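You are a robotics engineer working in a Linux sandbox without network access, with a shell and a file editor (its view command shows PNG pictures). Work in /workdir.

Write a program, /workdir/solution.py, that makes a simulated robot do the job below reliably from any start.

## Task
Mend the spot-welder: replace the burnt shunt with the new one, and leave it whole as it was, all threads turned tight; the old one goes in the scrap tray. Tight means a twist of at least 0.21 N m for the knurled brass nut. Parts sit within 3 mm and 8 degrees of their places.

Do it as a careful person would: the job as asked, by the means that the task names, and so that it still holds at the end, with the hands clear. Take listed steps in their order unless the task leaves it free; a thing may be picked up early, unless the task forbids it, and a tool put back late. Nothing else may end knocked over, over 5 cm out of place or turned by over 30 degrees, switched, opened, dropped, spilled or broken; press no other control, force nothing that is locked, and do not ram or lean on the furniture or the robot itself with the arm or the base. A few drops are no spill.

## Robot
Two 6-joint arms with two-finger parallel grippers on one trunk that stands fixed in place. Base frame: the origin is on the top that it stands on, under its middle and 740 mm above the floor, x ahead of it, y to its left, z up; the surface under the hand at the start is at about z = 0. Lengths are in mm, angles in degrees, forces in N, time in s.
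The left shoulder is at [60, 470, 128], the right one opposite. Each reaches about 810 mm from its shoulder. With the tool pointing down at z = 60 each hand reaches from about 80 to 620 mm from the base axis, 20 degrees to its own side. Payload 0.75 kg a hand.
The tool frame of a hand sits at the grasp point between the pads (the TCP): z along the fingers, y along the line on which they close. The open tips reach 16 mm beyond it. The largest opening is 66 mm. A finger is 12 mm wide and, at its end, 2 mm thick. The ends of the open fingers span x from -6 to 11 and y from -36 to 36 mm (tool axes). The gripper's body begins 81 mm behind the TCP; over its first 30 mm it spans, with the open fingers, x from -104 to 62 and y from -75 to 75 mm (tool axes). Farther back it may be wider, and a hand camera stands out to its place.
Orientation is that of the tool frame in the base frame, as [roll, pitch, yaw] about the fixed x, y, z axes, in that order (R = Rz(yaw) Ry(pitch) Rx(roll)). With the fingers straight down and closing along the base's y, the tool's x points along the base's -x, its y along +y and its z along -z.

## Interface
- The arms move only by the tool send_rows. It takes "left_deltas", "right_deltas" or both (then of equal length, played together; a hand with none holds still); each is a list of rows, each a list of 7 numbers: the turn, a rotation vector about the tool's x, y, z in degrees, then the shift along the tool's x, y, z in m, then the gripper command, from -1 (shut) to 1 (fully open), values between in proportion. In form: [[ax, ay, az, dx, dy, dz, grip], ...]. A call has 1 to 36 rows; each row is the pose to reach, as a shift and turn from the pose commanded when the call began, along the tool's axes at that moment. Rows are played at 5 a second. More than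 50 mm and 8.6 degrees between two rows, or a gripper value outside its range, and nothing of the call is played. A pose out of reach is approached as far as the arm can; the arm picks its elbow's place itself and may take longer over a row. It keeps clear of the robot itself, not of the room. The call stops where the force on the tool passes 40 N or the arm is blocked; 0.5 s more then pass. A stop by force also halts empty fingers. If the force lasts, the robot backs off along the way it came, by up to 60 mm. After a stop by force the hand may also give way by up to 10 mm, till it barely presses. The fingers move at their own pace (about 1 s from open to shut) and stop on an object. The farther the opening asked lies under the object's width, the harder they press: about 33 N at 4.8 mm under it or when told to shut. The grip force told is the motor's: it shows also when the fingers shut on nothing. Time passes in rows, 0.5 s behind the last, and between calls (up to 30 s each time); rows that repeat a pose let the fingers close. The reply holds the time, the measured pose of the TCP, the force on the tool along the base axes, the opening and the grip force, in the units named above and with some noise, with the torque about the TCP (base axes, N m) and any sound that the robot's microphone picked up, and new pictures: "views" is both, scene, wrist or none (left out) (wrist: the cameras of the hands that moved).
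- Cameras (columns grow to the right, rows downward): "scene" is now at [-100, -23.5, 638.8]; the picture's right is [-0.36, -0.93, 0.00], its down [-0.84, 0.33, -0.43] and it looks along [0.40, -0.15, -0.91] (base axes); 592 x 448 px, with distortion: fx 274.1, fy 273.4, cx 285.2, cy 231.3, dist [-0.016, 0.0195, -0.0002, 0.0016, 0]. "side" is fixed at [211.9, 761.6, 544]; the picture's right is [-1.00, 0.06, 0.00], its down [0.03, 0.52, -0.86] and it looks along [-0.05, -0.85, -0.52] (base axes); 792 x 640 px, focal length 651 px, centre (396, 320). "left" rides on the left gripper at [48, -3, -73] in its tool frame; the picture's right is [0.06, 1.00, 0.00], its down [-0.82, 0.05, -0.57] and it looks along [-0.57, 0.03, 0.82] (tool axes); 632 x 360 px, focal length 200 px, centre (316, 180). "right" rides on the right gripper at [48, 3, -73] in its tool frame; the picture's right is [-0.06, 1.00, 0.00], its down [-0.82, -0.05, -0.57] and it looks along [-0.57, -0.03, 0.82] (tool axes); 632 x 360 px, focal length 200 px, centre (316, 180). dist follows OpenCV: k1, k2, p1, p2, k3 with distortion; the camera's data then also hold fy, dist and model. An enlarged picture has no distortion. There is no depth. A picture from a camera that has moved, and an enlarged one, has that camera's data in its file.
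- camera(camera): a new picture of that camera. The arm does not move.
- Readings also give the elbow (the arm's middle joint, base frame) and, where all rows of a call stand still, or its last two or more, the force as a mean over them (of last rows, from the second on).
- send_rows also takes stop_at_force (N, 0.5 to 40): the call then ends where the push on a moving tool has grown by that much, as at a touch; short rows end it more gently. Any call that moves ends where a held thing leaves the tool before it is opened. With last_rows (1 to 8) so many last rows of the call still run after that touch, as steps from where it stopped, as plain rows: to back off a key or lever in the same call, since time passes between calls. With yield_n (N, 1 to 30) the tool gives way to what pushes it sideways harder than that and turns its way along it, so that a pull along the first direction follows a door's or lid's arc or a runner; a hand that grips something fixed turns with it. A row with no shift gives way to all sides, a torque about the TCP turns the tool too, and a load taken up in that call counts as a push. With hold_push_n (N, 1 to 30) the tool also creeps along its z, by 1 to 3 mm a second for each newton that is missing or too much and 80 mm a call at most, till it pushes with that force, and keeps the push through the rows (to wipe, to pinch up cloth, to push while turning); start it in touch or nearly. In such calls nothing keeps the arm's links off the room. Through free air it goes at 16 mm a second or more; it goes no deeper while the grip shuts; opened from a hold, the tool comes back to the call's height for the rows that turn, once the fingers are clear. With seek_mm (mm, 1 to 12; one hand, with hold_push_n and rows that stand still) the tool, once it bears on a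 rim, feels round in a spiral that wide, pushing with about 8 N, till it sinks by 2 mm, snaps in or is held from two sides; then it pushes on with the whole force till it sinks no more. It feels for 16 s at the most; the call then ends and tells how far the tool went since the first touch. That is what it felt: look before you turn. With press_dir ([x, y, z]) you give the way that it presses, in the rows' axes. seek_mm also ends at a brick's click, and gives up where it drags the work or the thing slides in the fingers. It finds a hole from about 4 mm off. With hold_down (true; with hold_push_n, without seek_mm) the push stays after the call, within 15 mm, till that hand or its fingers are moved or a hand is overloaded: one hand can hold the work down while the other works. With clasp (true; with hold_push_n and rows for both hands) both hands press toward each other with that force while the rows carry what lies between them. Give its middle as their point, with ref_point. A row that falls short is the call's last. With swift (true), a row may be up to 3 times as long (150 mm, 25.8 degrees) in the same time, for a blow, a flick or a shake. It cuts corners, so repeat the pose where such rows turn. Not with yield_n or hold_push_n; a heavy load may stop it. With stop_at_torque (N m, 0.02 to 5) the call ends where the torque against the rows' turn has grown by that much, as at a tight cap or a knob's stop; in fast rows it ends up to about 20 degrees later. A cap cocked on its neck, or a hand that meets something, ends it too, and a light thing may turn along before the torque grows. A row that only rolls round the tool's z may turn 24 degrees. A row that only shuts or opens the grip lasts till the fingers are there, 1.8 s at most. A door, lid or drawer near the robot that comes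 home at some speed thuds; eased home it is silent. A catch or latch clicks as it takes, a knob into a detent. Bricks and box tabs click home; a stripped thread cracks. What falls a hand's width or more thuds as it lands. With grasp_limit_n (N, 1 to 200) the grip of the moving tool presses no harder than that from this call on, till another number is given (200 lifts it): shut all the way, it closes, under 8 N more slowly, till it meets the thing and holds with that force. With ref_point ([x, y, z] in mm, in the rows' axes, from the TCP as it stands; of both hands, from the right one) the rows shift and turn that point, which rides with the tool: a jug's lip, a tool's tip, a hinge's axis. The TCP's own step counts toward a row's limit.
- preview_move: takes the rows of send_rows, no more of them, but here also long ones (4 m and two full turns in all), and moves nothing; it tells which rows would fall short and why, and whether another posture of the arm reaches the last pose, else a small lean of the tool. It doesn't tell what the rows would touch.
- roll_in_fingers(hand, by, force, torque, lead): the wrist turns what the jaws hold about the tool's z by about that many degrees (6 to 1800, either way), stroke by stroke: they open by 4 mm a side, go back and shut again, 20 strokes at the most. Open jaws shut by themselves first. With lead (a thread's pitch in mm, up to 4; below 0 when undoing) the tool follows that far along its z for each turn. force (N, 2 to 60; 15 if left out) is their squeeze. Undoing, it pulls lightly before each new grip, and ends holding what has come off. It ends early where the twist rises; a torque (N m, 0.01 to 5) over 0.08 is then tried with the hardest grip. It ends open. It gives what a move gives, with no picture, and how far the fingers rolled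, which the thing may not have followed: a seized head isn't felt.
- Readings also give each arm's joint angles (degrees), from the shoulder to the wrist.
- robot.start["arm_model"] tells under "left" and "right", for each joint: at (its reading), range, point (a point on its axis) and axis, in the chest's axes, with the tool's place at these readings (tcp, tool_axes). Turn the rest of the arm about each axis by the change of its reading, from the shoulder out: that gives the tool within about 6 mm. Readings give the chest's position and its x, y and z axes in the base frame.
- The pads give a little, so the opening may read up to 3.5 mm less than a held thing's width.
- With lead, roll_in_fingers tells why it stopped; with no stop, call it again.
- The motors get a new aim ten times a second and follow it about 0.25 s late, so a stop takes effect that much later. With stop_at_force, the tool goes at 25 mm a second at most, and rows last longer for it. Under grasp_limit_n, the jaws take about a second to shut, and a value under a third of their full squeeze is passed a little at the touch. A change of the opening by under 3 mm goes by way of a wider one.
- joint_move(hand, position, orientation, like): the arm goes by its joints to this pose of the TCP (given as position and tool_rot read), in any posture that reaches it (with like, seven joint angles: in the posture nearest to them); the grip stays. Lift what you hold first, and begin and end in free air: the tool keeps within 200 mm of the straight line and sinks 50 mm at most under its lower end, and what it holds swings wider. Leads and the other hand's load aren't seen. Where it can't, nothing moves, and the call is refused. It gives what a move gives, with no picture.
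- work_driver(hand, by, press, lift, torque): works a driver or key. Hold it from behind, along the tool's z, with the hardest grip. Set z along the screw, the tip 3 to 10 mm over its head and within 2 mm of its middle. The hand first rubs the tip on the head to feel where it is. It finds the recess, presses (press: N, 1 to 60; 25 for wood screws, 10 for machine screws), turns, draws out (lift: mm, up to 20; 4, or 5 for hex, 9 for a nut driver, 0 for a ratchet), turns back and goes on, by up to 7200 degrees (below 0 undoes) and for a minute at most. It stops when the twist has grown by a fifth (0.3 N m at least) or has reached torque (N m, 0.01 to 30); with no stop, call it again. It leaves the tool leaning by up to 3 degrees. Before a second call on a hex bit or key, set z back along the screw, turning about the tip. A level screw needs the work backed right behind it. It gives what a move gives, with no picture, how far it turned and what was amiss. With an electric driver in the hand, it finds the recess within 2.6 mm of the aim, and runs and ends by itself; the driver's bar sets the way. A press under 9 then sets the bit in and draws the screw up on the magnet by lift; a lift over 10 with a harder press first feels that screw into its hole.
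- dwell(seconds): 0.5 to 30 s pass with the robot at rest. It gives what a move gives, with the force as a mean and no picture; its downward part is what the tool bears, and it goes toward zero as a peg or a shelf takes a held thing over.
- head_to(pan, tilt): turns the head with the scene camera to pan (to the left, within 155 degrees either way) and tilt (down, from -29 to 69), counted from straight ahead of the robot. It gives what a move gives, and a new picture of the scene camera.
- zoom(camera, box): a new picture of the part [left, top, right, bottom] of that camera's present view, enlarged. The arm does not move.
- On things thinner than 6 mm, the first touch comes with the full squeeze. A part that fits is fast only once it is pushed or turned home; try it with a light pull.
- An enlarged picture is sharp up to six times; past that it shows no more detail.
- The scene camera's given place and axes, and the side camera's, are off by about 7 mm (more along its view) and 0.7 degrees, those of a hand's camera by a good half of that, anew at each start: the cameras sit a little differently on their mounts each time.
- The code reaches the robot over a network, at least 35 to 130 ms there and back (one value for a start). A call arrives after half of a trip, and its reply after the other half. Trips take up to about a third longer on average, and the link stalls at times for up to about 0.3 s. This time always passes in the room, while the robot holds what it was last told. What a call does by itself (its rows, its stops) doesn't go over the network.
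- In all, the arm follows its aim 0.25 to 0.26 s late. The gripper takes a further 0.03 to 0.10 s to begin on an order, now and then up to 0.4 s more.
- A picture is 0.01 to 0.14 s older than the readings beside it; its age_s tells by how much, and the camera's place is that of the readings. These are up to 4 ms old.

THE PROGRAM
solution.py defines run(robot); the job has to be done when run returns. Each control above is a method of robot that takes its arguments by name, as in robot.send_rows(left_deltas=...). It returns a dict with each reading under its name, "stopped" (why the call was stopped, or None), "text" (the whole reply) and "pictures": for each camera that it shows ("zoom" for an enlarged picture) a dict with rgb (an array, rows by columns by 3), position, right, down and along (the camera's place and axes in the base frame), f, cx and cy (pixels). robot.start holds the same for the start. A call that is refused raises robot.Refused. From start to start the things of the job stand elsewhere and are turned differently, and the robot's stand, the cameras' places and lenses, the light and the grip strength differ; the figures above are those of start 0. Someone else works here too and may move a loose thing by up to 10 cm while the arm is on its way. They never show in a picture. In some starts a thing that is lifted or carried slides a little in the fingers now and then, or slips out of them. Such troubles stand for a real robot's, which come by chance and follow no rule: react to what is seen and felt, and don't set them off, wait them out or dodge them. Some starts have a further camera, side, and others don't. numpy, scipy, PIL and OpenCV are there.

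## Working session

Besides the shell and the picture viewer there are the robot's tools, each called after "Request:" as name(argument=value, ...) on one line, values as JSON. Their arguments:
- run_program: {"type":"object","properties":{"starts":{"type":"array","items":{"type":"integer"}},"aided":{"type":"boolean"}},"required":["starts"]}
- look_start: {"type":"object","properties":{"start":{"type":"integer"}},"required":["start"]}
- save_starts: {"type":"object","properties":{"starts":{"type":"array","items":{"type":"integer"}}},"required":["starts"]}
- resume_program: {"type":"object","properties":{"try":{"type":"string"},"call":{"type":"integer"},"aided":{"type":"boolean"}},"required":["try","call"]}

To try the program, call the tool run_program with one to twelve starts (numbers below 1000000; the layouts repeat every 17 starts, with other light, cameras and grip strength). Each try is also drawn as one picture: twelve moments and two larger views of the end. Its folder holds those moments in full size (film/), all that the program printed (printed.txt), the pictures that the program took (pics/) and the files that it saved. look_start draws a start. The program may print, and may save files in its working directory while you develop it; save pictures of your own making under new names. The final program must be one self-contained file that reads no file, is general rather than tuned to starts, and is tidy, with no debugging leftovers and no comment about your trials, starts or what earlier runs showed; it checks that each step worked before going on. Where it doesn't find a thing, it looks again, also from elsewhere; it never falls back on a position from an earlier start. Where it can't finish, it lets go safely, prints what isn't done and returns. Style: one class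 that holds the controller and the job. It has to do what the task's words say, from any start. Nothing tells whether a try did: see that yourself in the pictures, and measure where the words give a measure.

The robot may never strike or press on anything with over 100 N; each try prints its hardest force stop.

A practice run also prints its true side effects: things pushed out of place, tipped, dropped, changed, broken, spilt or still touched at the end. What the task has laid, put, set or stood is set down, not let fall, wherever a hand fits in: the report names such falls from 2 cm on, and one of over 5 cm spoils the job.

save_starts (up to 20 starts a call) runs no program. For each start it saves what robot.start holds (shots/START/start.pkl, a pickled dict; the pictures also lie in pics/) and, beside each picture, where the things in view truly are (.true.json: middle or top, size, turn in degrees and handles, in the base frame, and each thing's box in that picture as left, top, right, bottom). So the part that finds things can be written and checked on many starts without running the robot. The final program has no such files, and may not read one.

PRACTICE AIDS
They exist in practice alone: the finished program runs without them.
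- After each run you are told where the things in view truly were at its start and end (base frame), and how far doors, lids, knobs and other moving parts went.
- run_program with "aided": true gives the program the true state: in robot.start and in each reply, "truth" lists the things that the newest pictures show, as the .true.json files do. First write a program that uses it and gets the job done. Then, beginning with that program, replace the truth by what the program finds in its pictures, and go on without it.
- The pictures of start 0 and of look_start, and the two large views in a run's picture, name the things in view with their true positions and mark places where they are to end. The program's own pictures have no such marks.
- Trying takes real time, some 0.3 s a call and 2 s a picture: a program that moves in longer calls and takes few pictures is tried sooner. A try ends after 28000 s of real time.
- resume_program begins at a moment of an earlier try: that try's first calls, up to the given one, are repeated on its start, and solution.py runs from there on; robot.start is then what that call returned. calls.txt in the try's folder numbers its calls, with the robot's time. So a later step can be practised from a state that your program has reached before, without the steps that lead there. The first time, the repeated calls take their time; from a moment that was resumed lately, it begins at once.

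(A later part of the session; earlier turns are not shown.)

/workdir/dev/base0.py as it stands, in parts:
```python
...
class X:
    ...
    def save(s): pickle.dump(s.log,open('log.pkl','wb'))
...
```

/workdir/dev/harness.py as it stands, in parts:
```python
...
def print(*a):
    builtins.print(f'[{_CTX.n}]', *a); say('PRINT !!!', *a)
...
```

```bash
cd /workdir && cat src/c_vision.py; ls dev; cat dev/mk.sh
```

```text
# ---------------------------------------------------------------- fitting outlines to pictures

def project(picture, points):
    """Pixels of points that are given in the camera's frame."""
    return picture.centre + picture.focal * points[..., :2] / np.maximum(points[..., 2:], 3.0)


def sample(image, pixels):
    pixels = pixels.astype(np.float32)
    return cv2.remap(image, pixels[..., 0], pixels[..., 1], cv2.INTER_LINEAR, borderMode=cv2.BORDER_REPLICATE)


def tones(colours):
    """How much colours have of each look."""
    red, green, blue = np.moveaxis(colours, -1, 0)
    warm = (red - blue) / (red + blue + 30)
    copper = 2.5 * (red - green - 0.5 * np.maximum(green - blue, 0)) / (red + green + 30)
    light = 0.7 * np.log(red + green + blue + 30)
    return np.stack([warm, copper, light, -warm, -light, (red - green) / (red + green + 30)], -1)


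def contrast(inner, outer, looks):
    """How well the colours on the two sides of edges suit their looks."""
    change = tones(inner) - tones(outer)
    change = np.concatenate([change, norm(change[..., :3], axis=-1, keepdims=True)], -1)
    return np.take_along_axis(change, np.broadcast_to(looks, change.shape[:-1])[..., None], -1)[..., 0]


def in_view(picture, points):
    pixels = project(picture, points)
    size = np.array(picture.clear.shape[::-1])
    index = np.clip(pixels, 0, size - 1).astype(int)
    inside = (points[..., 2] > 20) & (pixels > 3).all(-1) & (pixels < size - 4).all(-1)
    return inside & (picture.clear[index[..., 1], index[..., 0]] > 0)


def seen_edges(picture, pose, outline, blockers=()):
    """The outline's rows that no blocker hides."""
    eye = picture.pose[:3, 3]
    rows = outline(apply(inv(pose), eye))
    return rows[~hidden(apply(pose, rows[:, :3]), eye, blockers)]


def search(picture, poses, outline, shifts, blur, blockers=()):
    """Tries each pose with each shift. Gives the pose whose outline has most contrast, and that contrast."""
    smooth = cv2.GaussianBlur(picture.image, (0, 0), blur / 2)
    moves = shifts @ picture.pose[:3, :3]
    best, best_score = poses[0], -1.0
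    for pose in poses:
        rows = seen_edges(picture, pose, outline, blockers)
        rows = rows[::1 + len(rows) // 200]
        if not len(rows):
            continue
        local = inv(picture.pose) @ pose
        points = apply(local, rows[:, :3]) + moves[:, None]
        pixels, across = project(picture, points), blur * unit((rows[:, 3:6] @ local[:3, :3].T)[:, :2])
        values = contrast(sample(smooth, pixels - across), sample(smooth, pixels + across), rows[:, 6].astype(int))
        shown = in_view(picture, points)
        scores = (np.tanh(np.maximum(values, -0.1) / 0.45) * shown).sum(1) / (0.75 * shown.sum(1) + 0.25 * len(rows))
        if scores.max() > best_score:
            best, best_score = frame(shifts[scores.argmax()]) @ pose, scores.max()
    return best, best_score


def edge_maps(picture, scale):
    """How plainly a shrunk picture shows an edge at each pixel, for each of eight directions."""
    image = cv2.resize(picture.image, None, fx=scale, fy=scale, interpolation=cv2.INTER_AREA)
    down, across = np.gradient(tones(cv2.GaussianBlur(image, (0, 0), 0.6))[..., :3], axis=(0, 1))
    edges = np.array([norm(np.cos(a) * across + np.sin(a) * down, axis=-1) for a in np.arange(8) * np.pi / 8])
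    return ((edges / edges.max(0).clip(1e-6)) ** 4 * np.tanh(edges / 0.06)).astype(np.float32)


def attitudes(shape, middle):
    """A part's poses in every attitude about a point in the camera's frame, each with its outline."""
    for polar in range(4, 180, 8):
        for azimuth in np.arange(0, 180, 180 if shape.round else 9 / np.sin(np.radians(polar))):
            side = turn((0, 0, azimuth)) @ turn((0, polar, 0))[:, 2]
            facing = frame(axes=Rotation.align_vectors(-middle, side)[0].as_matrix()) @ frame((0, 0, -shape.height / 2))
            rows = outline_of(shape)(side * norm(middle) + (0, 0, shape.height / 2))[::1 if shape.round else 2]
            for spin in range(0, 360, 12 if shape.round else 4):
                yield frame(middle, turn(unit(middle) * spin)) @ facing, rows


def sweep(picture, shape, middle, within):
    """Tries a part in every attitude within so many mm of a point. Gives the best few poses that differ."""
    middle, grain = apply(inv(picture.pose), middle), 0.8 if shape.round else 1.6
    scale = abs(middle[2]) / picture.focal / grain
    reach, rim = int(within / grain), int((within + 2 * shape.half[1]) / grain)
    edges = np.pad(edge_maps(picture, scale), ((0, 0), (rim, rim), (rim, rim))) - 0.25
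    windows = np.lib.stride_tricks.sliding_window_view(edges, (2 * reach + 1,) * 2, (1, 2))
    found, best, marks = [], [], ((0, 0, 0), (0, 0, shape.height))
    for pose, rows in attitudes(shape, middle):
        normals = rows[:, 3:6] @ pose[:3, :3].T
        kinds = np.round(np.arctan2(normals[:, 1], normals[:, 0]) * 8 / np.pi).astype(int) % 8
        pixels = (project(picture, apply(pose, rows[:, :3])) + 0.5) * scale + rim - reach
        x, y = np.clip(pixels, 0, np.array(windows.shape[2:0:-1]) - 1).astype(int).T
        _, apart = np.unique(x // 2 * 1000 + y // 2, return_index=True)
        scores = windows[kinds[apart], y[apart], x[apart]].sum(0) / np.sqrt(len(apart))
        shift = np.subtract(np.unravel_index(scores.argmax(), scores.shape)[::-1], reach) * grain
        pose = picture.pose @ frame((*shift, 0)) @ pose
        found.append((scores.max() * (1.4 if shape.round and abs(wobble(pose)) < 7 else 1), pose))
    for _, pose in sorted(found, key=lambda each: -each[0]):
        if all(norm(apply(pose, marks) - apply(other, marks), axis=1).sum() > shape.height / 4 for other in best):
            best.append(pose)
        if len(best) == 12:
            break
    return best


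def edges_near(picture, pixels, normals, looks, reach):
    """For each pixel, the distances along its normal to the edges that suit its look."""
    steps = np.arange(-reach - 3, reach + 3.01, 0.5)
    lines = pixels[:, None] + steps[:, None] * normals[:, None]
    sideways = normals[:, None, ::-1] * (-1, 1)
    colours = np.mean([sample(picture.image, lines + k * sideways) for k in range(-2, 3)], 0)
    colours = cv2.GaussianBlur(colours, (7, 1), 1.0)
    slope = 2 * norm(np.gradient(colours, axis=1), axis=2)
    before, here, after = slope[:, 5:-7], slope[:, 6:-6], slope[:, 7:-5]
    good = (here >= before) & (here > after) & (here > 4)
    good &= contrast(colours[:, 2:-10], colours[:, 10:-2], looks[:, None]) > 0.13
    good &= here > 0.3 * (here * good).max(1, keepdims=True)
    return np.where(good, steps[6:-6] + 0.25 * (before - after) / np.minimum(before - 2 * here + after, -1e-6), 1e3)


def fit(pictures, pose, outline, doubt, reaches, blockers=(), prior=None):
    """Moves a pose till its outline lies on the pictures' edges.

    doubt tells how far the turn and the shift may be from the prior. The result holds the pose,
    its covariance, and the edge points that were found with their share and their count.
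    """
    prior = pose if prior is None else prior
    stiffness = np.diag(1 / np.square(doubt, dtype=float))
    result = SimpleNamespace(pose=pose, share=0.0, count=0, points=np.zeros((0, 3)), spread=inv(stiffness))
    for reach in reaches:
        views = []
        for picture in pictures:
            rows, local = seen_edges(picture, pose, outline, blockers), inv(picture.pose) @ pose
            rows = rows[in_view(picture, apply(local, rows[:, :3]))]
            if len(rows):
                pixels = project(picture, apply(local, rows[:, :3]))
                normals = unit((rows[:, 3:6] @ local[:3, :3].T)[:, :2])
                found = edges_near(picture, pixels, normals, rows[:, 6].astype(int), reach)
                views.append((picture, rows[:, :3], normals, found + (pixels * normals).sum(1)[:, None]))
        if not views:
            return result
        for step in range(5):
            errors, slopes = [], []
            for picture, points, normals, found in views:
                local = apply(inv(picture.pose) @ pose, points)
                gaps = found - (project(picture, local) * normals).sum(1)[:, None]
                errors.append(np.take_along_axis(gaps, abs(gaps).argmin(1)[:, None], 1)[:, 0])
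                pull = np.c_[normals, -(normals * local[:, :2]).sum(1) / local[:, 2]] * picture.focal / local[:, 2:]
                pull = pull @ picture.pose[:3, :3].T
                slopes.append(np.c_[np.radians(np.cross(points @ pose[:3, :3].T, pull)), pull])
            errors, slopes = np.concatenate(errors), np.vstack(slopes)
            scale = max(0.9, reach / 2 * 0.7 ** step)
            weights = 0.5 / (scale * (1 + (errors / scale) ** 2)) ** 2
            spread = inv(slopes.T @ (slopes * weights[:, None]) + stiffness)
            pose = nudge(pose, spread @ (slopes.T @ (weights * errors) - stiffness @ offset(pose, prior)))
        hits = abs(errors) < 1.3
        points = apply(pose, np.vstack([view[1] for view in views])[hits])
        result = SimpleNamespace(pose=pose, share=hits.mean(), count=hits.sum(), points=points, spread=spread)
    return result


def merit(picture, found):
    """How many mm of outline bear a fit out, as the camera sees them; less for what is missing."""
    eye = picture.pose[:3, 3]
    seen = unit(found.points - eye) * norm(found.pose[:3, 3] - eye)
    crowding = np.exp(-(norm(seen - seen[:, None], axis=-1) / 1.5) ** 2).sum(1)
    return np.sqrt(found.share) * (2.66 / crowding).sum()


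# ---------------------------------------------------------------- maps of the bench

def bench_map(picture, welder, blockers):
    """The bench from above, cell by cell: 1 where something lies on it, -1 where it is bare, 0 where it is hidden."""
    points = apply(welder, CELLS.reshape(-1, 3))
    local = apply(inv(picture.pose), points)
    shown = (in_view(picture, local) & ~hidden(points, picture.pose[:3, 3], blockers)).reshape(CELLS.shape[:2])
    colours = sample(cv2.GaussianBlur(picture.image, (0, 0), 0.7), project(picture, local.reshape(CELLS.shape)))
    warmth = tones(colours)[..., YELLOW]
    covered = np.zeros(shown.shape, np.float32)
    for ground, hue in ((shown & ON_PLATE, warmth), (shown & ~ON_PLATE, -warmth)):
        if ground.any():
            covered[ground] = np.clip(5 * (0.6 - hue[ground] / max(np.percentile(hue[ground], 70), 0.05)), -1, 1)
    return covered


def peaks(scores, least, shape):
    """The best few cells of a map that lie a thing's length apart."""
    for _ in range(5):
        cell = np.unravel_index(scores.argmax(), scores.shape)
        if scores[cell] > least:
            yield cell
        scores[norm(CELLS - CELLS[cell], axis=-1) < max(30, shape.half[1])] = 0


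def change_toward(before, after, points):
    """How much two pictures of the same view differ toward each of some points, from 0 to 1."""
    local = apply(inv(after.pose), points)
    change = cv2.GaussianBlur((tones(after.image) - tones(before.image))[..., :3], (0, 0), 1)
    change = norm(sample(change - np.median(change[::8, ::8], (0, 1)), project(after, local)), axis=-1)
    return np.tanh(change / 0.25) ** 2 * in_view(after, local)


def likely_places(covered, shape):
    """The poses, in the welder's frame, at which a shape's footprint best suits a map of the bench."""
    side = 2 * int((shape.half[1] + 50) / CELL) + 1
    patch = (np.indices((side, side)).transpose(1, 2, 0) - side // 2) * CELL
    yaws, scores = (0,) if shape.round else range(0, 180, 6), []
    for yaw in yaws:
        turned = patch @ turn((0, 0, yaw))[:2, :2]
        beyond = norm(patch, axis=-1) - shape.half[0] if shape.round else (abs(turned) - shape.half).max(-1)
        inside, around = (area / area.sum() for area in (beyond < 0, (beyond > 6) & (beyond < 22)))
        match, lopsided = (cv2.filter2D(covered, -1, kernel, borderType=cv2.BORDER_CONSTANT)
                           for kernel in (inside - around, around * np.sign(turned[..., 0])))
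        scores.append(match - 0.6 * abs(lopsided))
    choice = np.argmax(scores, 0)
    return [level((*CELLS[cell][:2], PLATE[1][2] * ON_PLATE[cell]), yaws[choice[cell]])
            for cell in peaks(np.max(scores, 0), 0.6, shape)]


# ---------------------------------------------------------------- grips

@functools.lru_cache
def hand_hull(opening):
    """Points on the fingers and round the gripper's body and camera, in the tool's frame."""
    points = [(x, y, -76) for x in range(-108, 69, 22) for y in range(0, 81, 20)] + [(67, 0, -58), (67, 20, -58)]
    for back, share in itertools.product(np.r_[0:40:4, 40:82:8], np.linspace(-1, 1, 5)):
        wide, thick = share * min(4.5 + 0.4 * back, 31), min(2 + 0.48 * back, 30)
        points += [(3 + wide, opening / 2 + 0.05 * back, TIP - back), (3 + 0.7 * wide, opening / 2 + thick, TIP - back)]
    return np.vstack([points, np.multiply(points, (1, -1, 1))])


def part_hull(shape):
    """Points on the outside of a part."""
    if shape.round:
        return np.vstack([circle((0, 0, z), radius, np.zeros(3), 16)[:, :3] for z, radius in shape.above])
    faces = [(side * shape.half[0], *(row[:2] - depth * row[2:]))
             for side in (-1, 0, 1) for depth in (0, shape.tab) for row in shunt_profile()[::3]]
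    return np.vstack([faces, corners((*np.negative(shape.half), 0), (*shape.half, shape.tab))])


def makeshift_holds(shape):
    """Grips from all sides: the tool's pose in a part's frame, the width between the pads, and how deep they reach."""
    if shape.round:
        pinches = [(frame((0, 0, (shape.foot + shape.height) / 2)), 2 * shape.half[0]),
                   (frame((0, 0, shape.height / 2), turn((90, 0, 0))), shape.height)]
    else:
        pinches = [(frame((0, 0, 24)), 2 * shape.arch), (level((0, 0, shape.height - 4), 90), 2 * shape.half[0])]
    for (pinch, width), lean, depth in itertools.product(pinches, np.arange(-180, 180, 7.5), (9, 5, 1.5)):
        pose = pinch @ downward((0, 0, 0), 0, lean) @ frame((-3, 0, depth - TIP))
        if not within_part(shape, apply(pose, hand_hull(width + 2))).any():
            yield pose, width, depth


def righted(in_hand):
    """The pose of a load when the hand leans so that it is as nearly upright as the bench allows."""
    x, _, z = in_hand[:3, 2]
    return downward((0, 0, 0), 0, np.hypot(x, z) * np.clip(np.degrees(np.arctan2(x, -z)), *LEANS)) @ in_hand
ba.py
ba2.py
base0.py
cal1.py
cal2.py
exp1.py
exp2.py
exp20.py
exp22.py
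exp3.py
exp4.py
exp5.py
exp6.py
exp7.py
exp8.py
fin.py
harness.py
job.py
kin.py
lib.py
mk.sh
ortho.py
refine.py
trk.py
#!/bin/bash
cd /workdir; cat src/[a-y]_*.py > solution.py
if [ -n "$1" ]; then cat dev/harness.py dev/$1.py >> solution.py; else cat src/z_*.py >> solution.py; fi
python3 -m py_compile solution.py
```

```bash
cd /workdir && cat src/d_arm.py
```

```text
class WelderRepair:
    """The controller of the two arms and the job that they do."""

    def __init__(self, robot):
        self.robot = robot
        self.state = dict(robot.start)
        self.left, self.right = self.make_arm("left", 1), self.make_arm("right", -1)
        self.welder = None
        self.scene_pose = None
        self.scene_before = None
        self.lenses = dict(robot.start["pictures"])
        self.nuts, self.collars = ([self.make_part(f"{arm.name} {name}", shape, arm) for arm in (self.left, self.right)]
                                   for name, shape in (("nut", NUT), ("collar", COLLAR)))
        self.burnt = self.make_part("burnt shunt", SHUNT, self.right)
        self.spare = self.make_part("new shunt", SHUNT, self.left)
        self.tray = self.make_part("scrap tray", TRAY, self.right)
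        self.parts = self.nuts + self.collars + [self.burnt, self.spare]

    @staticmethod
    def make_part(name, shape, arm):
        return SimpleNamespace(name=name, shape=shape, arm=arm, owner=arm, pose=None, seat=None, on_stud=False,
                               in_hand=None, well_held=False, tried=[], refuted=[], twist=0.0)

    def call(self, control, **arguments):
        reply = getattr(self.robot, control)(**arguments)
        if control != "zoom":
            self.state.update(reply)
        return reply

    # ------------------------------------------------------------ the arms' model

    def make_arm(self, name, side):
        model, chest = self.state["arm_model"][name], np.array(self.state["chest position"])
        arm = SimpleNamespace(
            name=name, side=side, opening=66.0, load=None, resting=False, sightings=[], weights=None,
            zero=np.array(model["at"])[JOINTS], limits=np.array(model["range"])[JOINTS],
            points=np.array(model["point"])[JOINTS] + chest, axes=unit(np.array(model["axis"])[JOINTS]),
            home=frame(model["tcp"] + chest, Rotation.from_matrix(np.transpose(model["tool_axes"])).as_matrix()))
        arm.command, arm.slack = self.joints(arm), SLACK.copy()
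        arm.doubt = np.array([np.diag([0.5, 0.2 * slack]) ** 2 for slack in SLACK])
        arm.mount = inv(self.reading(arm)) @ self.told_pose(self.state["pictures"][name])
        return arm

    def reading(self, arm):
        angles = self.state[arm.name + "_tool_rot"]
        return frame(self.state[arm.name + "_position"], Rotation.from_euler("xyz", angles, degrees=True).as_matrix())

    def width(self, arm):
        return self.state[arm.name + "_gripper_width"]

    def joints(self, arm):
        """The joint angles, refined by the tool's pose, which is read more finely."""
        return self.inverse(arm, self.reading(arm), np.array(self.state[arm.name + "_joint angles"])[JOINTS])

    @staticmethod
    def forward(arm, joints):
        """The pose that is read at these joint angles, and its Jacobian."""
        pose, axes, points = np.eye(4), [], []
        for axis, point, angle in zip(arm.axes, arm.points, joints - arm.zero):
            axes.append(pose[:3, :3] @ axis)
            points.append(apply(pose, point))
            rotation = turn(axis * angle)
            pose = pose @ frame(point - rotation @ point, rotation)
        pose = pose @ arm.home
        return pose, np.c_[axes, np.radians(np.cross(axes, pose[:3, 3] - points))].T

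    def inverse(self, arm, goal, joints):
        for _ in range(40):
            pose, jacobian = self.forward(arm, joints)
            step = np.linalg.solve(jacobian.T @ jacobian + 1e-3 * np.eye(6), jacobian.T @ offset(goal, pose))
            joints = joints + step * min(1.0, 20 / max(abs(step).max(), 1e-9))
            if abs(step).max() < 1e-3:
                break
        return joints

    def posture(self, arm, joints):
        """A posture with the ways in which joint offsets, sag and the arm's footing can displace the tool."""
        pose, jacobian = self.forward(arm, joints)
        lever = pose[:3, 3] - arm.points[0]
        footing = np.eye(6)
        footing[3:, :3] = np.radians(np.cross(np.eye(3), lever)).T
        sag = jacobian * jacobian[5] * (0, 0.08, 0.1, 0.4, 0.4, 0)
        causes = np.c_[jacobian * (1.5, 1, 1, 2, 1.5, 2), footing * (0.5, 0.5, 0.5, 10, 10, 3), sag]
        heavy = arm.load if arm.load is not None and arm.load.shape is SHUNT else None
        return SimpleNamespace(joints=joints, pose=pose, causes=causes, heavy=heavy, age=len(arm.sightings))

    @staticmethod
    def kinship(a, b):
        """The covariance of the tool's displacements in two postures."""
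        near = np.exp(-0.5 * norm((a.joints - b.joints) / (25, 25, 25, 25, 25, 80)) ** 2)
        shared = near + 0.003 * min(a.age, b.age) + 2.0 * (a.heavy is not None and a.heavy is b.heavy)
        return a.causes @ b.causes.T + shared * np.diag(np.square([0.25, 0.25, 0.15, 1.0, 1.0, 1.2]))

    def learn(self, arm, pose, spread):
        """Takes in a sighting of the tool's true pose (Gaussian process regression over the postures)."""
        sighting = self.posture(arm, self.joints(arm))
        sighting.error = offset(pose, sighting.pose)
        sighting.row = [self.kinship(sighting, other) for other in arm.sightings + [sighting]]
        sighting.row[-1] += spread + np.diag(np.square([0.08] * 3 + [0.1] * 3))
        arm.sightings.append(sighting)
        count = len(arm.sightings)
        blocks = [[arm.sightings[i].row[j] if j <= i else arm.sightings[j].row[i].T for j in range(count)]
                  for i in range(count)]
        arm.weights = np.linalg.solve(np.block(blocks), np.concatenate([each.error for each in arm.sightings]))

    def displacement(self, arm, joints):
        if not arm.sightings:
            return np.zeros(6)
        here = self.posture(arm, joints)
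        return np.hstack([self.kinship(here, other) for other in arm.sightings]) @ arm.weights

    def tool(self, arm):
        """Where the tool truly is."""
        return nudge(self.reading(arm), self.displacement(arm, self.joints(arm)))

    def solve(self, arm, goal):
        """The joint angles, elbow up, at which the tool truly is at the goal; None if there are none."""
        way = goal[:3, 3] - WRIST * goal[:3, 2] - arm.points[1]
        if norm(way) > STRETCH:
            return None
        waist = -arm.side * np.degrees(np.arctan2(way[1], way[0]))
        joints = np.array([waist, 10.0, 90.0, 0.0, 80.0, 0.0])
        pose, jacobian = self.forward(arm, joints)
        joints[5] = offset(goal, pose)[:3] @ jacobian[:3, 5]
        joints = self.inverse(arm, goal, joints)
        for _ in range(2):
            joints[5] = (joints[5] + 180) % 360 - 180
            aim = nudge(goal, -self.displacement(arm, joints))
            joints = self.inverse(arm, aim, joints)
        within = (joints > arm.limits[:, 0] + 2).all() and (joints < arm.limits[:, 1] - 2).all()
        return joints if within and norm(offset(aim, self.forward(arm, joints)[0])) < 0.1 else None

    def learn_slack(self, arm, sense, moved):
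        """Updates each joint's command and slack from how far it trails (a Kalman filter for each)."""
        lag = arm.command - self.joints(arm)
        for joint in np.flatnonzero(sense):
            surprise = lag[joint] - sense[joint] * arm.slack[joint]
            if moved[joint] * sense[joint] < 0.1:
                if surprise * sense[joint] < 0.05:
                    continue
                surprise += 0.05 * sense[joint]
            effect, doubt = np.array([1, sense[joint]]), arm.doubt[joint]
            gain = doubt @ effect / (effect @ doubt @ effect + JITTER[joint] ** 2)
            arm.command[joint] -= gain[0] * surprise
            arm.slack[joint] += gain[1] * surprise
            arm.doubt[joint] = doubt - np.outer(gain, effect @ doubt)
        arm.slack = np.clip(arm.slack, 0.4 * SLACK, 1.7 * SLACK)

    # ------------------------------------------------------------ moving

    def play(self, arm, commands, **options):
        """Sends joint commands as rows. Tells whether they were played to the end."""
        arm.resting = False
        grip = float(np.clip(arm.opening / 33 - 1, -1, 1))
        travel = min(norm((commands[-1] - arm.command) * (1, 1, 1, 1, 1, 0.03)), 40)
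        arm.doubt[:, 0, 0] += 0.02 ** 2 + (0.008 * travel) ** 2
        arm.doubt[:, 1, 1] += (0.002 * travel * SLACK) ** 2
        for first in range(0, len(commands), 36):
            origin, batch = inv(self.forward(arm, arm.command)[0]), commands[first:first + 36]
            steps = [origin @ self.forward(arm, joints)[0] for joints in batch]
            rows = [[*rotvec(step).tolist(), *(step[:3, 3] / 1000).tolist(), grip] for step in steps]
            reply = self.call("send_rows", **{arm.name + "_deltas": rows}, **options)
            fell_short = "out of reach" in reply["text"] and abs(batch[-1] - self.joints(arm)).max() > 2
            stopped = reply["stopped"] or fell_short
            arm.command = self.joints(arm) if stopped else batch[-1].copy()
            arm.doubt[:, 0, 0] += 0.2 ** 2 * bool(stopped)
            if arm.load and ("left the tool" in str(stopped) or self.width(arm) < 4):
                part, part.pose, arm.load = arm.load, self.held(arm), None
                self.set_grip(arm, 10)
                raise RuntimeError(f"the {part.name} slipped from the fingers")
            if stopped:
                return False
        return True

    def reach(self, arm, goal):
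        joints = self.solve(arm, goal)
        expect(joints is not None, f"the {arm.name} hand cannot reach its goal")
        return joints

    def miss(self, arm, goal):
        """What the tool lacks of the goal, reckoned at the underside of its load or at its fingertips."""
        point = frame(arm.load.in_hand[:3, 3] if arm.load else (0, 0, TIP))
        return offset(goal @ point, self.tool(arm) @ point)

    def spare_joints(self, arm, goal):
        """Joint angles for the goal that leave a joint at rest where moving it would do more harm than good."""
        before = self.joints(arm)
        step, (pose, jacobian) = self.reach(arm, goal) - before, self.forward(arm, before)
        jacobian[3:] += np.radians(np.cross(jacobian[:3].T, 20 * pose[:3, 2])).T
        yaw = 0.25 if arm.load and arm.load.shape is SHUNT else 0.5
        harm = jacobian / np.array([0.25, 0.25, yaw, 0.3, 0.3, 0.8])[:, None]
        reversing = (arm.command - before) * np.sign(step) < 0.3 * arm.slack
        scatter = (norm(harm, axis=0) * JITTER * np.where(reversing, 1.4, 1.0)) ** 2
        choices = []
        for moving in np.array(list(itertools.product((False, True), repeat=6)))[1:]:
            trial = np.zeros(6)
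            trial[moving] = np.linalg.lstsq(harm[:, moving], harm @ step, rcond=None)[0]
            choices.append((norm(harm @ (trial - step)) ** 2 + scatter[moving].sum(), before + trial))
        return min(choices, key=lambda choice: choice[0])[1]

    def glide(self, arm, goal, pace=10.0, touching=False):
        """Goes straight to the goal, each joint's command leading by what its friction holds back."""
        start, before = self.reading(arm), self.joints(arm)
        way = offset(self.forward(arm, self.spare_joints(arm, goal))[0], start)
        count = 2 + int(1.6 * max(norm(way[3:]) / pace, norm(way[:3]) / 5))
        joints, placed, sense, commands = before, before, np.zeros(6), []
        resting = np.clip(arm.command - before, -0.4 * arm.slack, 0.4 * arm.slack)
        for share in np.sin(np.pi / 2 * np.arange(1, count + 1) / count):
            joints = self.inverse(arm, nudge(start, way * share), joints)
            moving = (abs(joints - placed) > 0.04) | ((joints - placed) * sense > 0)
            sense, placed = np.where(moving, np.sign(joints - placed), sense), np.where(moving, joints, placed)
            commands.append(placed + np.where(sense, sense * arm.slack, resting))
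        if not touching:
            expect(self.play(arm, commands), f"the {arm.name} hand met something")
            self.learn_slack(arm, sense, self.joints(arm) - before)
        else:
            self.play(arm, commands)

    def settle(self, arm, goal, sideways=0.7, upright=1.2):
        """Glides to the goal and corrects till the tool is within the bounds or presses on something."""
        for _ in range(9):
            miss = self.miss(arm, goal)
            if norm(miss[3:5]) < sideways and abs(miss[5]) < upright and norm(miss[:3]) < 1.3:
                return
            self.glide(arm, goal)
            if norm(self.state[arm.name + "_ft_force"]) > 20:
                self.relax(arm)
                break
        expect(norm(self.miss(arm, goal)[3:]) < 8, f"the {arm.name} hand does not come to its goal")

    def swing(self, arm, goal):
        """Travels through free air to a goal at about the same height, easing in and out."""
        before, after = self.joints(arm), self.reach(arm, goal)
        path = [self.forward(arm, before + share * (after - before))[0] for share in np.linspace(0, 1, 9)]
        steps = np.array([offset(b, a) for a, b in zip(path, path[1:])])
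        count = 2 + int(8 * max(norm(steps[:, 3:], axis=1).max() / 20, norm(steps[:, :3], axis=1).max() / 4.8))
        commands = []
        for share in (1 - np.cos(np.pi * np.arange(1, count + 1) / count)) / 2:
            joints = before + share * (after - before)
            pose = self.forward(arm, joints)[0]
            sunk = (1 - share) * self.lowest(arm, path[0]) + share * self.lowest(arm, path[-1]) - self.lowest(arm, pose)
            commands.append(self.inverse(arm, raised(pose, max(sunk, 0)), joints))
        expect(self.play(arm, commands), f"the {arm.name} arm was stopped on its way")

    def urge(self, arm, rise, roll=0.0, pace=20.0, **options):
        """Raises the command and rolls it clockwise about the tool's axis, whether the hand can follow or not."""
        start = arm.command
        end = self.inverse(arm, raised(self.forward(arm, start)[0], rise), start)
        end[5] -= arm.side * roll
        count = int(np.ceil(max(abs(roll) / pace, abs(rise) / 4, 1)))
        return self.play(arm, [start + (end - start) * (k + 1) / count for k in range(count)], **options)

    def stir(self, arm, radius):
        """Swings the wrist's command round a spiral, so that a load that bears on a stud finds its way onto it."""
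        swell = np.r_[np.linspace(0.2, 1, 32), np.linspace(0.75, 0, 4)] * np.degrees(radius / WRIST)
        circling = swell * np.exp(0.75j * np.arange(36))
        self.play(arm, [arm.command + (0, 0, 0, each.real, each.imag, 0) for each in circling])

    def relax(self, arm):
        """Takes back whatever the command presses with."""
        joints = self.joints(arm)
        self.play(arm, [joints + np.clip(arm.command - joints, -0.3 * arm.slack, 0.3 * arm.slack)])

    def set_grip(self, arm, opening):
        self.relax(arm)
        arm.opening = min(opening, 66.0)
        self.play(arm, [arm.command] * 3)
```

```bash
cd /workdir && cat dev/harness.py dev/job.py dev/exp22.py; ls tmp/*.py; cat runs/028_start2019/pics/671_zoom.json; sed -n 790,835p runs/028_start2019/calls.txt | tr '\n' ';'
```

```text
# ======================= dev harness
import pickle, time, builtins
np.set_printoptions(precision=2, suppress=True, linewidth=220)
_LOG = open('out.txt', 'w')
_CTX = SimpleNamespace(n=0, k=0, fits=[], rec=[], save=True)
def say(*a):
    builtins.print(' '.join(' '.join(str(x).split()) for x in (f'[{_CTX.n}]',) + a), file=_LOG, flush=True)
def print(*a):
    builtins.print(f'[{_CTX.n}]', *a); say('PRINT !!!', *a)
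_fit = fit
def fit(pictures, pose, outline, doubt, reaches, blockers=(), prior=None):
    import sys
    r = _fit(pictures, pose, outline, doubt, reaches, blockers, prior)
    f = sys._getframe(1); who = f.f_code.co_name
    if who.startswith('<'): who = f.f_back.f_code.co_name
    if who == 'guesses': r.dev = pictures, outline, blockers; _CTX.rec.append(r); return r
    return _show(who, r, pictures, pose, outline, blockers, prior)
def _show(who, r, pictures, pose, outline, blockers, prior=None):
    _CTX.k += 1
    say('   fit', _CTX.k, who, 'share %.2f' % r.share, r.count, 'moved', offset(r.pose, pose if prior is None else prior), 'sd', np.sqrt(np.diag(r.spread)))
    for i, p in enumerate(pictures):
        im = np.ascontiguousarray(p.image[..., ::-1].astype(np.uint8))
        rows = seen_edges(p, r.pose, outline, blockers); Q = apply(inv(p.pose) @ r.pose, rows[:, :3])
        for a in project(p, Q[in_view(p, Q)]): cv2.circle(im, tuple((a * 16).astype(int)), 14, (0, 255, 0), -1, cv2.LINE_AA, 4)
        cv2.imwrite('fit%03d_%d_n%d_%s.jpg' % (_CTX.k, i, _CTX.n, who), im)
    return r
class Dev(WelderRepair):
    truth = None
    def call(self, control, **k):
        r = super().call(control, **k); _CTX.n += 1
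        if r.get('truth'): self.truth = r['truth']; self.tell()
        if control not in ('zoom', 'head_to', 'camera'):
            h = k.get('hand') or ('left' if 'left_deltas' in k else 'right'); s = self.state
            import sys
            f = sys._getframe(1); names = []
            while f and len(names) < 3: names += [f.f_code.co_name] * (f.f_code.co_name != 'w'); f = f.f_back
            T = self.tool(getattr(self, h)); T = T if self.welder is None else inv(self.welder) @ T
            known = ('time_s', 'left_', 'right_', 'chest', 'head pan', 'stops so far', 'left joints', 'right joints')
            extra = [l for l in r['text'].split('\n') if not l.startswith(known)]
            say(h[0].upper(), '<'.join(n for n in names if n != 'play'), {a: b for a, b in k.items() if 'deltas' not in a and a != 'hand'} or '', 't', s['time_s'], T[:3, 3].round(1), 'z', np.degrees(T[:2, 2]).round(1), 'F', s[h + '_ft_force'], 'Tz', s[h + '_torque'][2], 'w', s[h + '_gripper_width'], s[h + '_finger_force'], 'q6', s[h + '_joint angles'][6], r['stopped'] or '', *extra)
        return r
    def picture(self, arm=None, target=None, span=0.0):
        p = super().picture(arm, target, span)
        d = dict(vars(p)); d['image'] = cv2.imencode('.png', p.image.astype(np.uint8))[1]; d['clear'] = np.packbits(p.clear)
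        d.update(n=_CTX.n, arm=arm.name if arm else None, welder=self.welder, mount=arm.mount if arm else None, width=self.width(arm) if arm else None, truth=self.truth, target=target, blockers=self.blockers(),
                 parts=[(q.name, None if q.pose is None else (self.held(q.arm) if q.arm.load is q else q.pose), q.arm.load is q) for q in self.parts])
        with open('pics.pkl', 'ab') as f: pickle.dump(d, f)
        return p
    def snap(self, name, target, span, arm=None, side=True):
        p = self.picture(arm, target, span); ims = [p.image[..., ::-1].astype(np.uint8)]
        if side and 'side' in self.lenses:
            l = self.lenses['side']; x, y, d = apply(inv(self.told_pose(l)), target); u = np.array([l['cx'], l['cy']]) + l['f'] * np.array([x, y]) / d
            hh = np.array([1.24, 1]) * span * l['f'] / d / 2
            try: ims.append(self.call('zoom', camera='side', box=np.r_[u - hh, u + hh].tolist())['pictures']['zoom']['rgb'][..., ::-1])
            except self.robot.Refused: pass
        cv2.imwrite('snap%03d_%s.jpg' % (_CTX.n, name), np.hstack([cv2.resize(i, (i.shape[1] * 360 // i.shape[0], 360), interpolation=cv2.INTER_AREA) for i in ims]))
        self.tell()
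    def tell(self):
        for o in self.truth or []:
            if 'centre' in o and any(w in o['name'] for w in ('nut', 'collar', 'shunt', 'tray')):
                key = (o['name'], *o['centre'], o['yaw'] // 3, o['tilt'])
                if key not in _CTX.fits: _CTX.fits.append(key); say('      truth', o['name'], o['centre'], 'yaw', o['yaw'], 'tilt', o['tilt'], o['foot_top_z'])
def _trace(name):
    def w(self, *a, **k):
        lab = ' '.join(getattr(x, 'name', None) or getattr(x, '__name__', '') for x in a if isinstance(x, SimpleNamespace) or callable(x))
        if name in ('see_through', 'find'): say('>>>', name, lab)
        if name == 'find': self.snap('find', apply(self.welder, (0, 60 * a[0].arm.side, 0)), 450)
        t0 = time.process_time(); r = getattr(WelderRepair, name)(self, *a, **k)
        part = next((x for x in a if isinstance(x, SimpleNamespace) and hasattr(x, 'shape')), None)
        extra = []
        if name == 'recognise':
            rs = sorted((e for e in _CTX.rec if hasattr(e, 'merit')), key=lambda e: -e.merit); _CTX.rec = []
            if rs: f = rs[0]; _show('recognise', f, f.dev[0], f.pose, *f.dev[1:])
            say('     merits', *['%d t%d %s' % (e.merit, tilt(e.pose), apply(inv(self.welder), e.middle).astype(int)) for e in rs[:4]])
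        if name == 'check_hold' and a[0].load: extra = [a[0].load.in_hand[:3, 3], rotvec(a[0].load.in_hand @ downward((0, 0, 0)))]
        elif part is not None and part.pose is not None: extra = [(inv(self.welder) @ part.pose)[:3, 3], '%.1f' % heading(part.pose), 'tilt %.0f' % tilt(part.pose)]
        if name == 'free_place': extra = [(inv(self.welder) @ r)[:3, 3], 'tilt %.0f' % tilt(r), 'q', self.solve(a[0], self.holding(a[0], r)).round()]
        if name == 'grasp_for': extra += ['proper', r.proper, 'w', r.width, 'open', r.opening, 'cost %.0f' % r.cost, 'slant %.0f' % (180 - tilt(r.place @ r.pose)), 'left %.0f' % tilt(righted(inv(r.pose))), 'q', self.solve(part.arm, r.place @ r.pose), '%.1fs' % (time.process_time() - t0)]
        bad = isinstance(r, (bool, np.bool_)) and not r
        if bad or name not in ('sight', 'settle', 'regrip', 'close_on', 'calibrate_mount'): say('!!!' if bad else '===', name, lab, '' if name in ('free_place', 'grasp_for') else r, *extra)
        return r
    w.__name__ = name
    setattr(Dev, name, w)
for _n in 'see_through find spot recognise examine grasp_for look_at look_on_stud check_hold slip_on set_down lower pick_up lift_off unscrew tighten screw_down scrap put_on free_place sight settle regrip close_on calibrate_mount'.split(): _trace(_n)
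class Skip(Exception): pass
class Dropper(Dev):
    """Loosens the grip on purpose, to practise the recovery."""
    fuse = None
    def call(self, control, **k):
        if control == 'send_rows' and self.fuse is not None:
            h = 'left' if 'left_deltas' in k else 'right'; arm = getattr(self, h); rows = k[h + '_deltas']
            if arm.load and not arm.load.on_stud and self.held(arm)[2, 3] > 12 and arm.opening == 0:
                at = np.cumsum(norm(np.diff(np.vstack([np.zeros(3), np.array(rows)[:, 3:6] * 1000]), axis=0), axis=1))
                if at[-1] > self.fuse:
                    i = int(np.argmax(at > self.fuse)); self.fuse = None
                    while len(rows) < min(i + 7, 36): rows.append(list(rows[-1]))
                    for r in rows[i:i + 3]: r[6] = (self.width(arm) + 5) / 33 - 1
                    say('!!! DROP', arm.load.name, 'row', i, 'of', len(rows))
                else: self.fuse -= at[-1]
        return super().call(control, **k)
def run(robot):
    d = Dev(robot); d.truth = robot.start.get('truth'); d.tell()
    d.mend()
    d.snap('end', d.spare.seat[:3, 3], 150)
class Trial(Dropper):
    def go(self):
        rng = np.random.default_rng(int(abs(self.state['left_position'][0] * 1000 + self.state['right_position'][1] * 10)))
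        self.survey()
        for part in self.nuts + self.collars[::-1] + [self.burnt, self.spare]:
            arm = part.arm
            if part is not self.spare and any(q.on_stud and q.shape.seat > part.shape.seat and (part is self.burnt or q.arm is arm) for q in self.parts): continue
            self.fuse = rng.uniform(0, 50) if rng.random() < 0.5 and part is not self.spare else rng.uniform(30, 200 if part is not self.spare else 450)
            try:
                self.see_through(self.put_on if part is self.spare else self.scrap if part is self.burnt else self.lay_aside, part)
            except (RuntimeError, self.robot.Refused) as e:
                print('FAILED', part.name, e)
                if arm.load: self.let_go(arm)
                if part is self.burnt: break
        self.withdraw()
        self.snap('end', self.spare.seat[:3, 3], 450)
_pr = print
def print(*a):
    (say if 'slipped' in str(a) else _pr)(*a)
def run(robot):
    d = Trial(robot); d.truth = robot.start.get('truth'); d.tell(); d.go()
tmp/a.py
tmp/e1.py
tmp/e2.py
tmp/e3.py
tmp/e4.py
tmp/e5.py
tmp/ed.py
tmp/flt.py
tmp/mont.py
tmp/sm.py
tmp/solution_027.py
tmp/sw.py
tmp/t10.py
tmp/t11.py
tmp/t12.py
tmp/t13.py
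tmp/t14.py
tmp/t15.py
tmp/t16.py
tmp/t17.py
tmp/t18.py
tmp/t19.py
tmp/t20.py
tmp/t21.py
tmp/t3.py
tmp/t4.py
tmp/t5.py
tmp/t6.py
tmp/t7.py
tmp/t8.py
tmp/t9.py
tmp/v1.py
tmp/v2.py
tmp/v3.py
{"position": [97.4, 66.9, 151.4], "right": [0.2019, 0.9792, 0.0195], "down": [0.786, -0.1739, 0.5932], "along": [0.5843, -0.1044, -0.8048], "f": 597.9, "cx": 330.8, "cy": 349.7, "age_s": 0.049}790 1347.0 s send_rows;791 1348.5 s send_rows;792 1352.8 s send_rows;793 1353.6 s send_rows;794 1355.0 s send_rows;795 1359.0 s send_rows;796 1359.8 s send_rows;797 1361.5 s send_rows;798 1365.7 s send_rows;799 1366.4 s send_rows;800 1368.7 s send_rows;801 1372.6 s send_rows;802 1373.4 s send_rows;803 1374.8 s send_rows;804 1382.6 s send_rows;805 1390.4 s send_rows;806 1391.2 s send_rows;807 1392.5 s send_rows;808 1396.5 s send_rows;809 1397.5 s send_rows;810 1398.5 s send_rows;811 1399.5 s send_rows;812 1400.2 s send_rows;813 1401.8 s send_rows;814 1404.7 s send_rows;815 1405.5 s send_rows;816 1406.2 s send_rows;817 1407.0 s send_rows;818 1407.8 s send_rows;819 1409.6 s send_rows;820 1412.2 s send_rows;821 1416.2 s send_rows;822 1417.0 s send_rows;823 1418.2 s send_rows;824 1418.2 s zoom;825 1420.1 s send_rows;826 1420.2 s zoom;827 1420.3 s zoom;828 1420.4 s zoom;829 1422.1 s send_rows;830 1423.0 s send_rows;831 1423.8 s send_rows;832 1425.0 s send_rows;833 1425.0 s zoom;834 1426.7 s send_rows;835 1427.7 s send_rows;
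```

```bash
cd /workdir && python3 - <<'E'
from PIL import Image, ImageDraw
ids=[652,671,890,900]
ims=[Image.open(f'runs/028_start2019/pics/{i:03d}_zoom.png').convert('RGB') for i in ids]
W,H=ims[0].size
print(W,H)
im=Image.new('RGB',(W*2,H*2))
for k,p in enumerate(ims):
    d=ImageDraw.Draw(p); d.rectangle((0,0,26,12),fill='black'); d.text((2,0),str(ids[k]),fill='white')
    im.paste(p,((k%2)*W,(k//2)*H))
im.save('tmp/m2019c.png')
E
```

```text
632 360
```

View /workdir/tmp/m2019c.png

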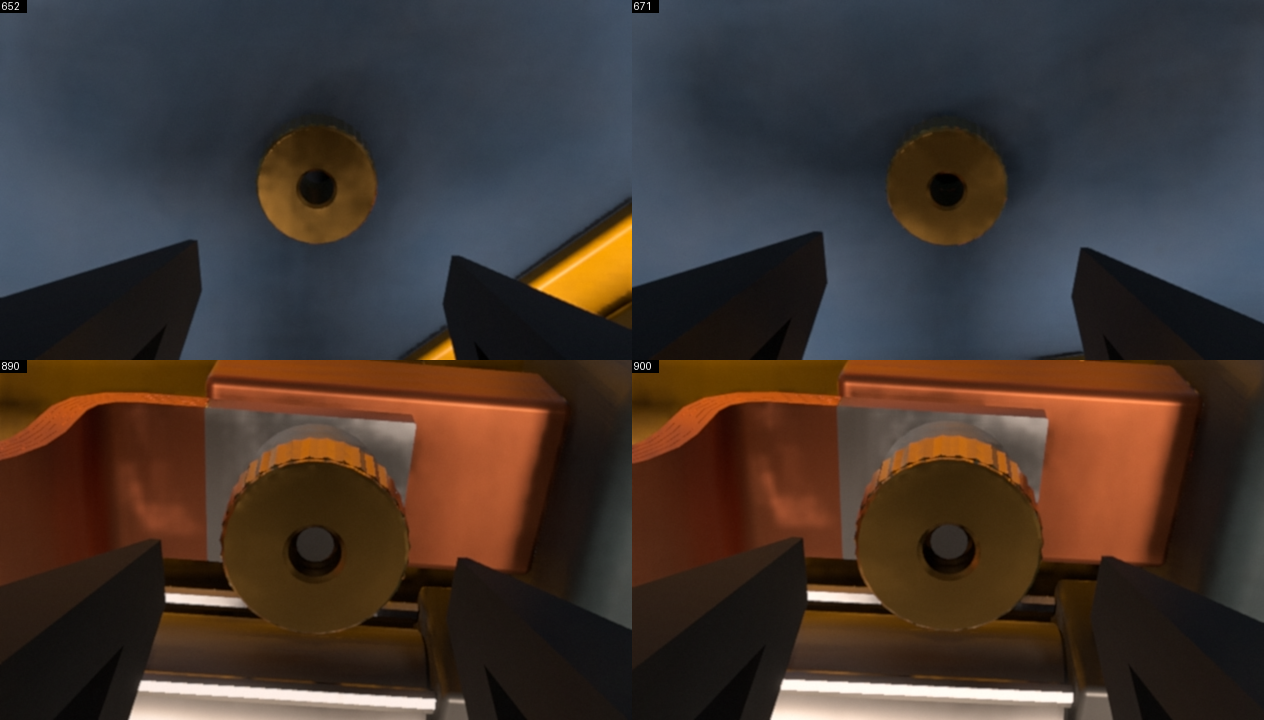

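```bash
cd /workdir && md5sum solution.py && diff -r src src_v027 && dev/mk.sh job && tail -5 solution.py
```

```text
fa266651f9624186c4684cce38c43ef3  solution.py
        return super().call(control, **k)
def run(robot):
    d = Dev(robot); d.truth = robot.start.get('truth'); d.tell()
    d.mend()
    d.snap('end', d.spare.seat[:3, 3], 150)
```

Request:
run_program(starts=[2019], aided=true)

```text
start 2019: the program ran to its end; ended at 1184 s after 692 calls; force stops 0; side effects: none; picture: runs/029_start2019/film.png
truly, at the start (base frame, mm): new shunt middle [403.0, 354.0, 26.0], turned 94.0 degrees; pressure collar middle [263.0, 55.0, 74.0], turned -90.0 degrees; pressure collar middle [263.0, -75.0, 74.0], turned -90.0 degrees; knurled brass nut middle [263.0, 55.0, 88.0], turned -90.0 degrees; knurled brass nut middle [263.0, -75.0, 88.0], turned -90.0 degrees; burnt shunt middle [263.0, -10.0, 88.0], turned -90.0 degrees; scrap tray top [303.0, -365.0, 4.0], turned -90.0 degrees; leaflet middle [576.0, -67.0, 133.0], turned -76.0 degrees; scrap tray middle [303.0, -365.0, 15.0], turned -90.0 degrees
truly, at the end (base frame, mm): new shunt middle [263.0, -9.0, 88.0], turned -90.0 degrees; pressure collar middle [263.0, 55.0, 73.0], turned -31.0 degrees; pressure collar middle [263.0, -74.0, 73.0], turned -148.0 degrees; knurled brass nut middle [263.0, 55.0, 87.0], turned -64.0 degrees; knurled brass nut middle [263.0, -75.0, 87.0], turned 68.0 degrees; burnt shunt middle [302.0, -364.0, 30.0], turned 0.0 degrees; scrap tray top [303.0, -365.0, 4.0], turned -90.0 degrees; scrap tray middle [303.0, -365.0, 15.0], turned -90.0 degrees; mug middle [588.0, -480.0, 48.0], turned 50.0 degrees; dust mask middle [588.0, 460.0,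 32.0], turned -70.0 degrees
[688] The welder is mended; the left nut took 0.37 N m, the right nut took 0.39 N m
```

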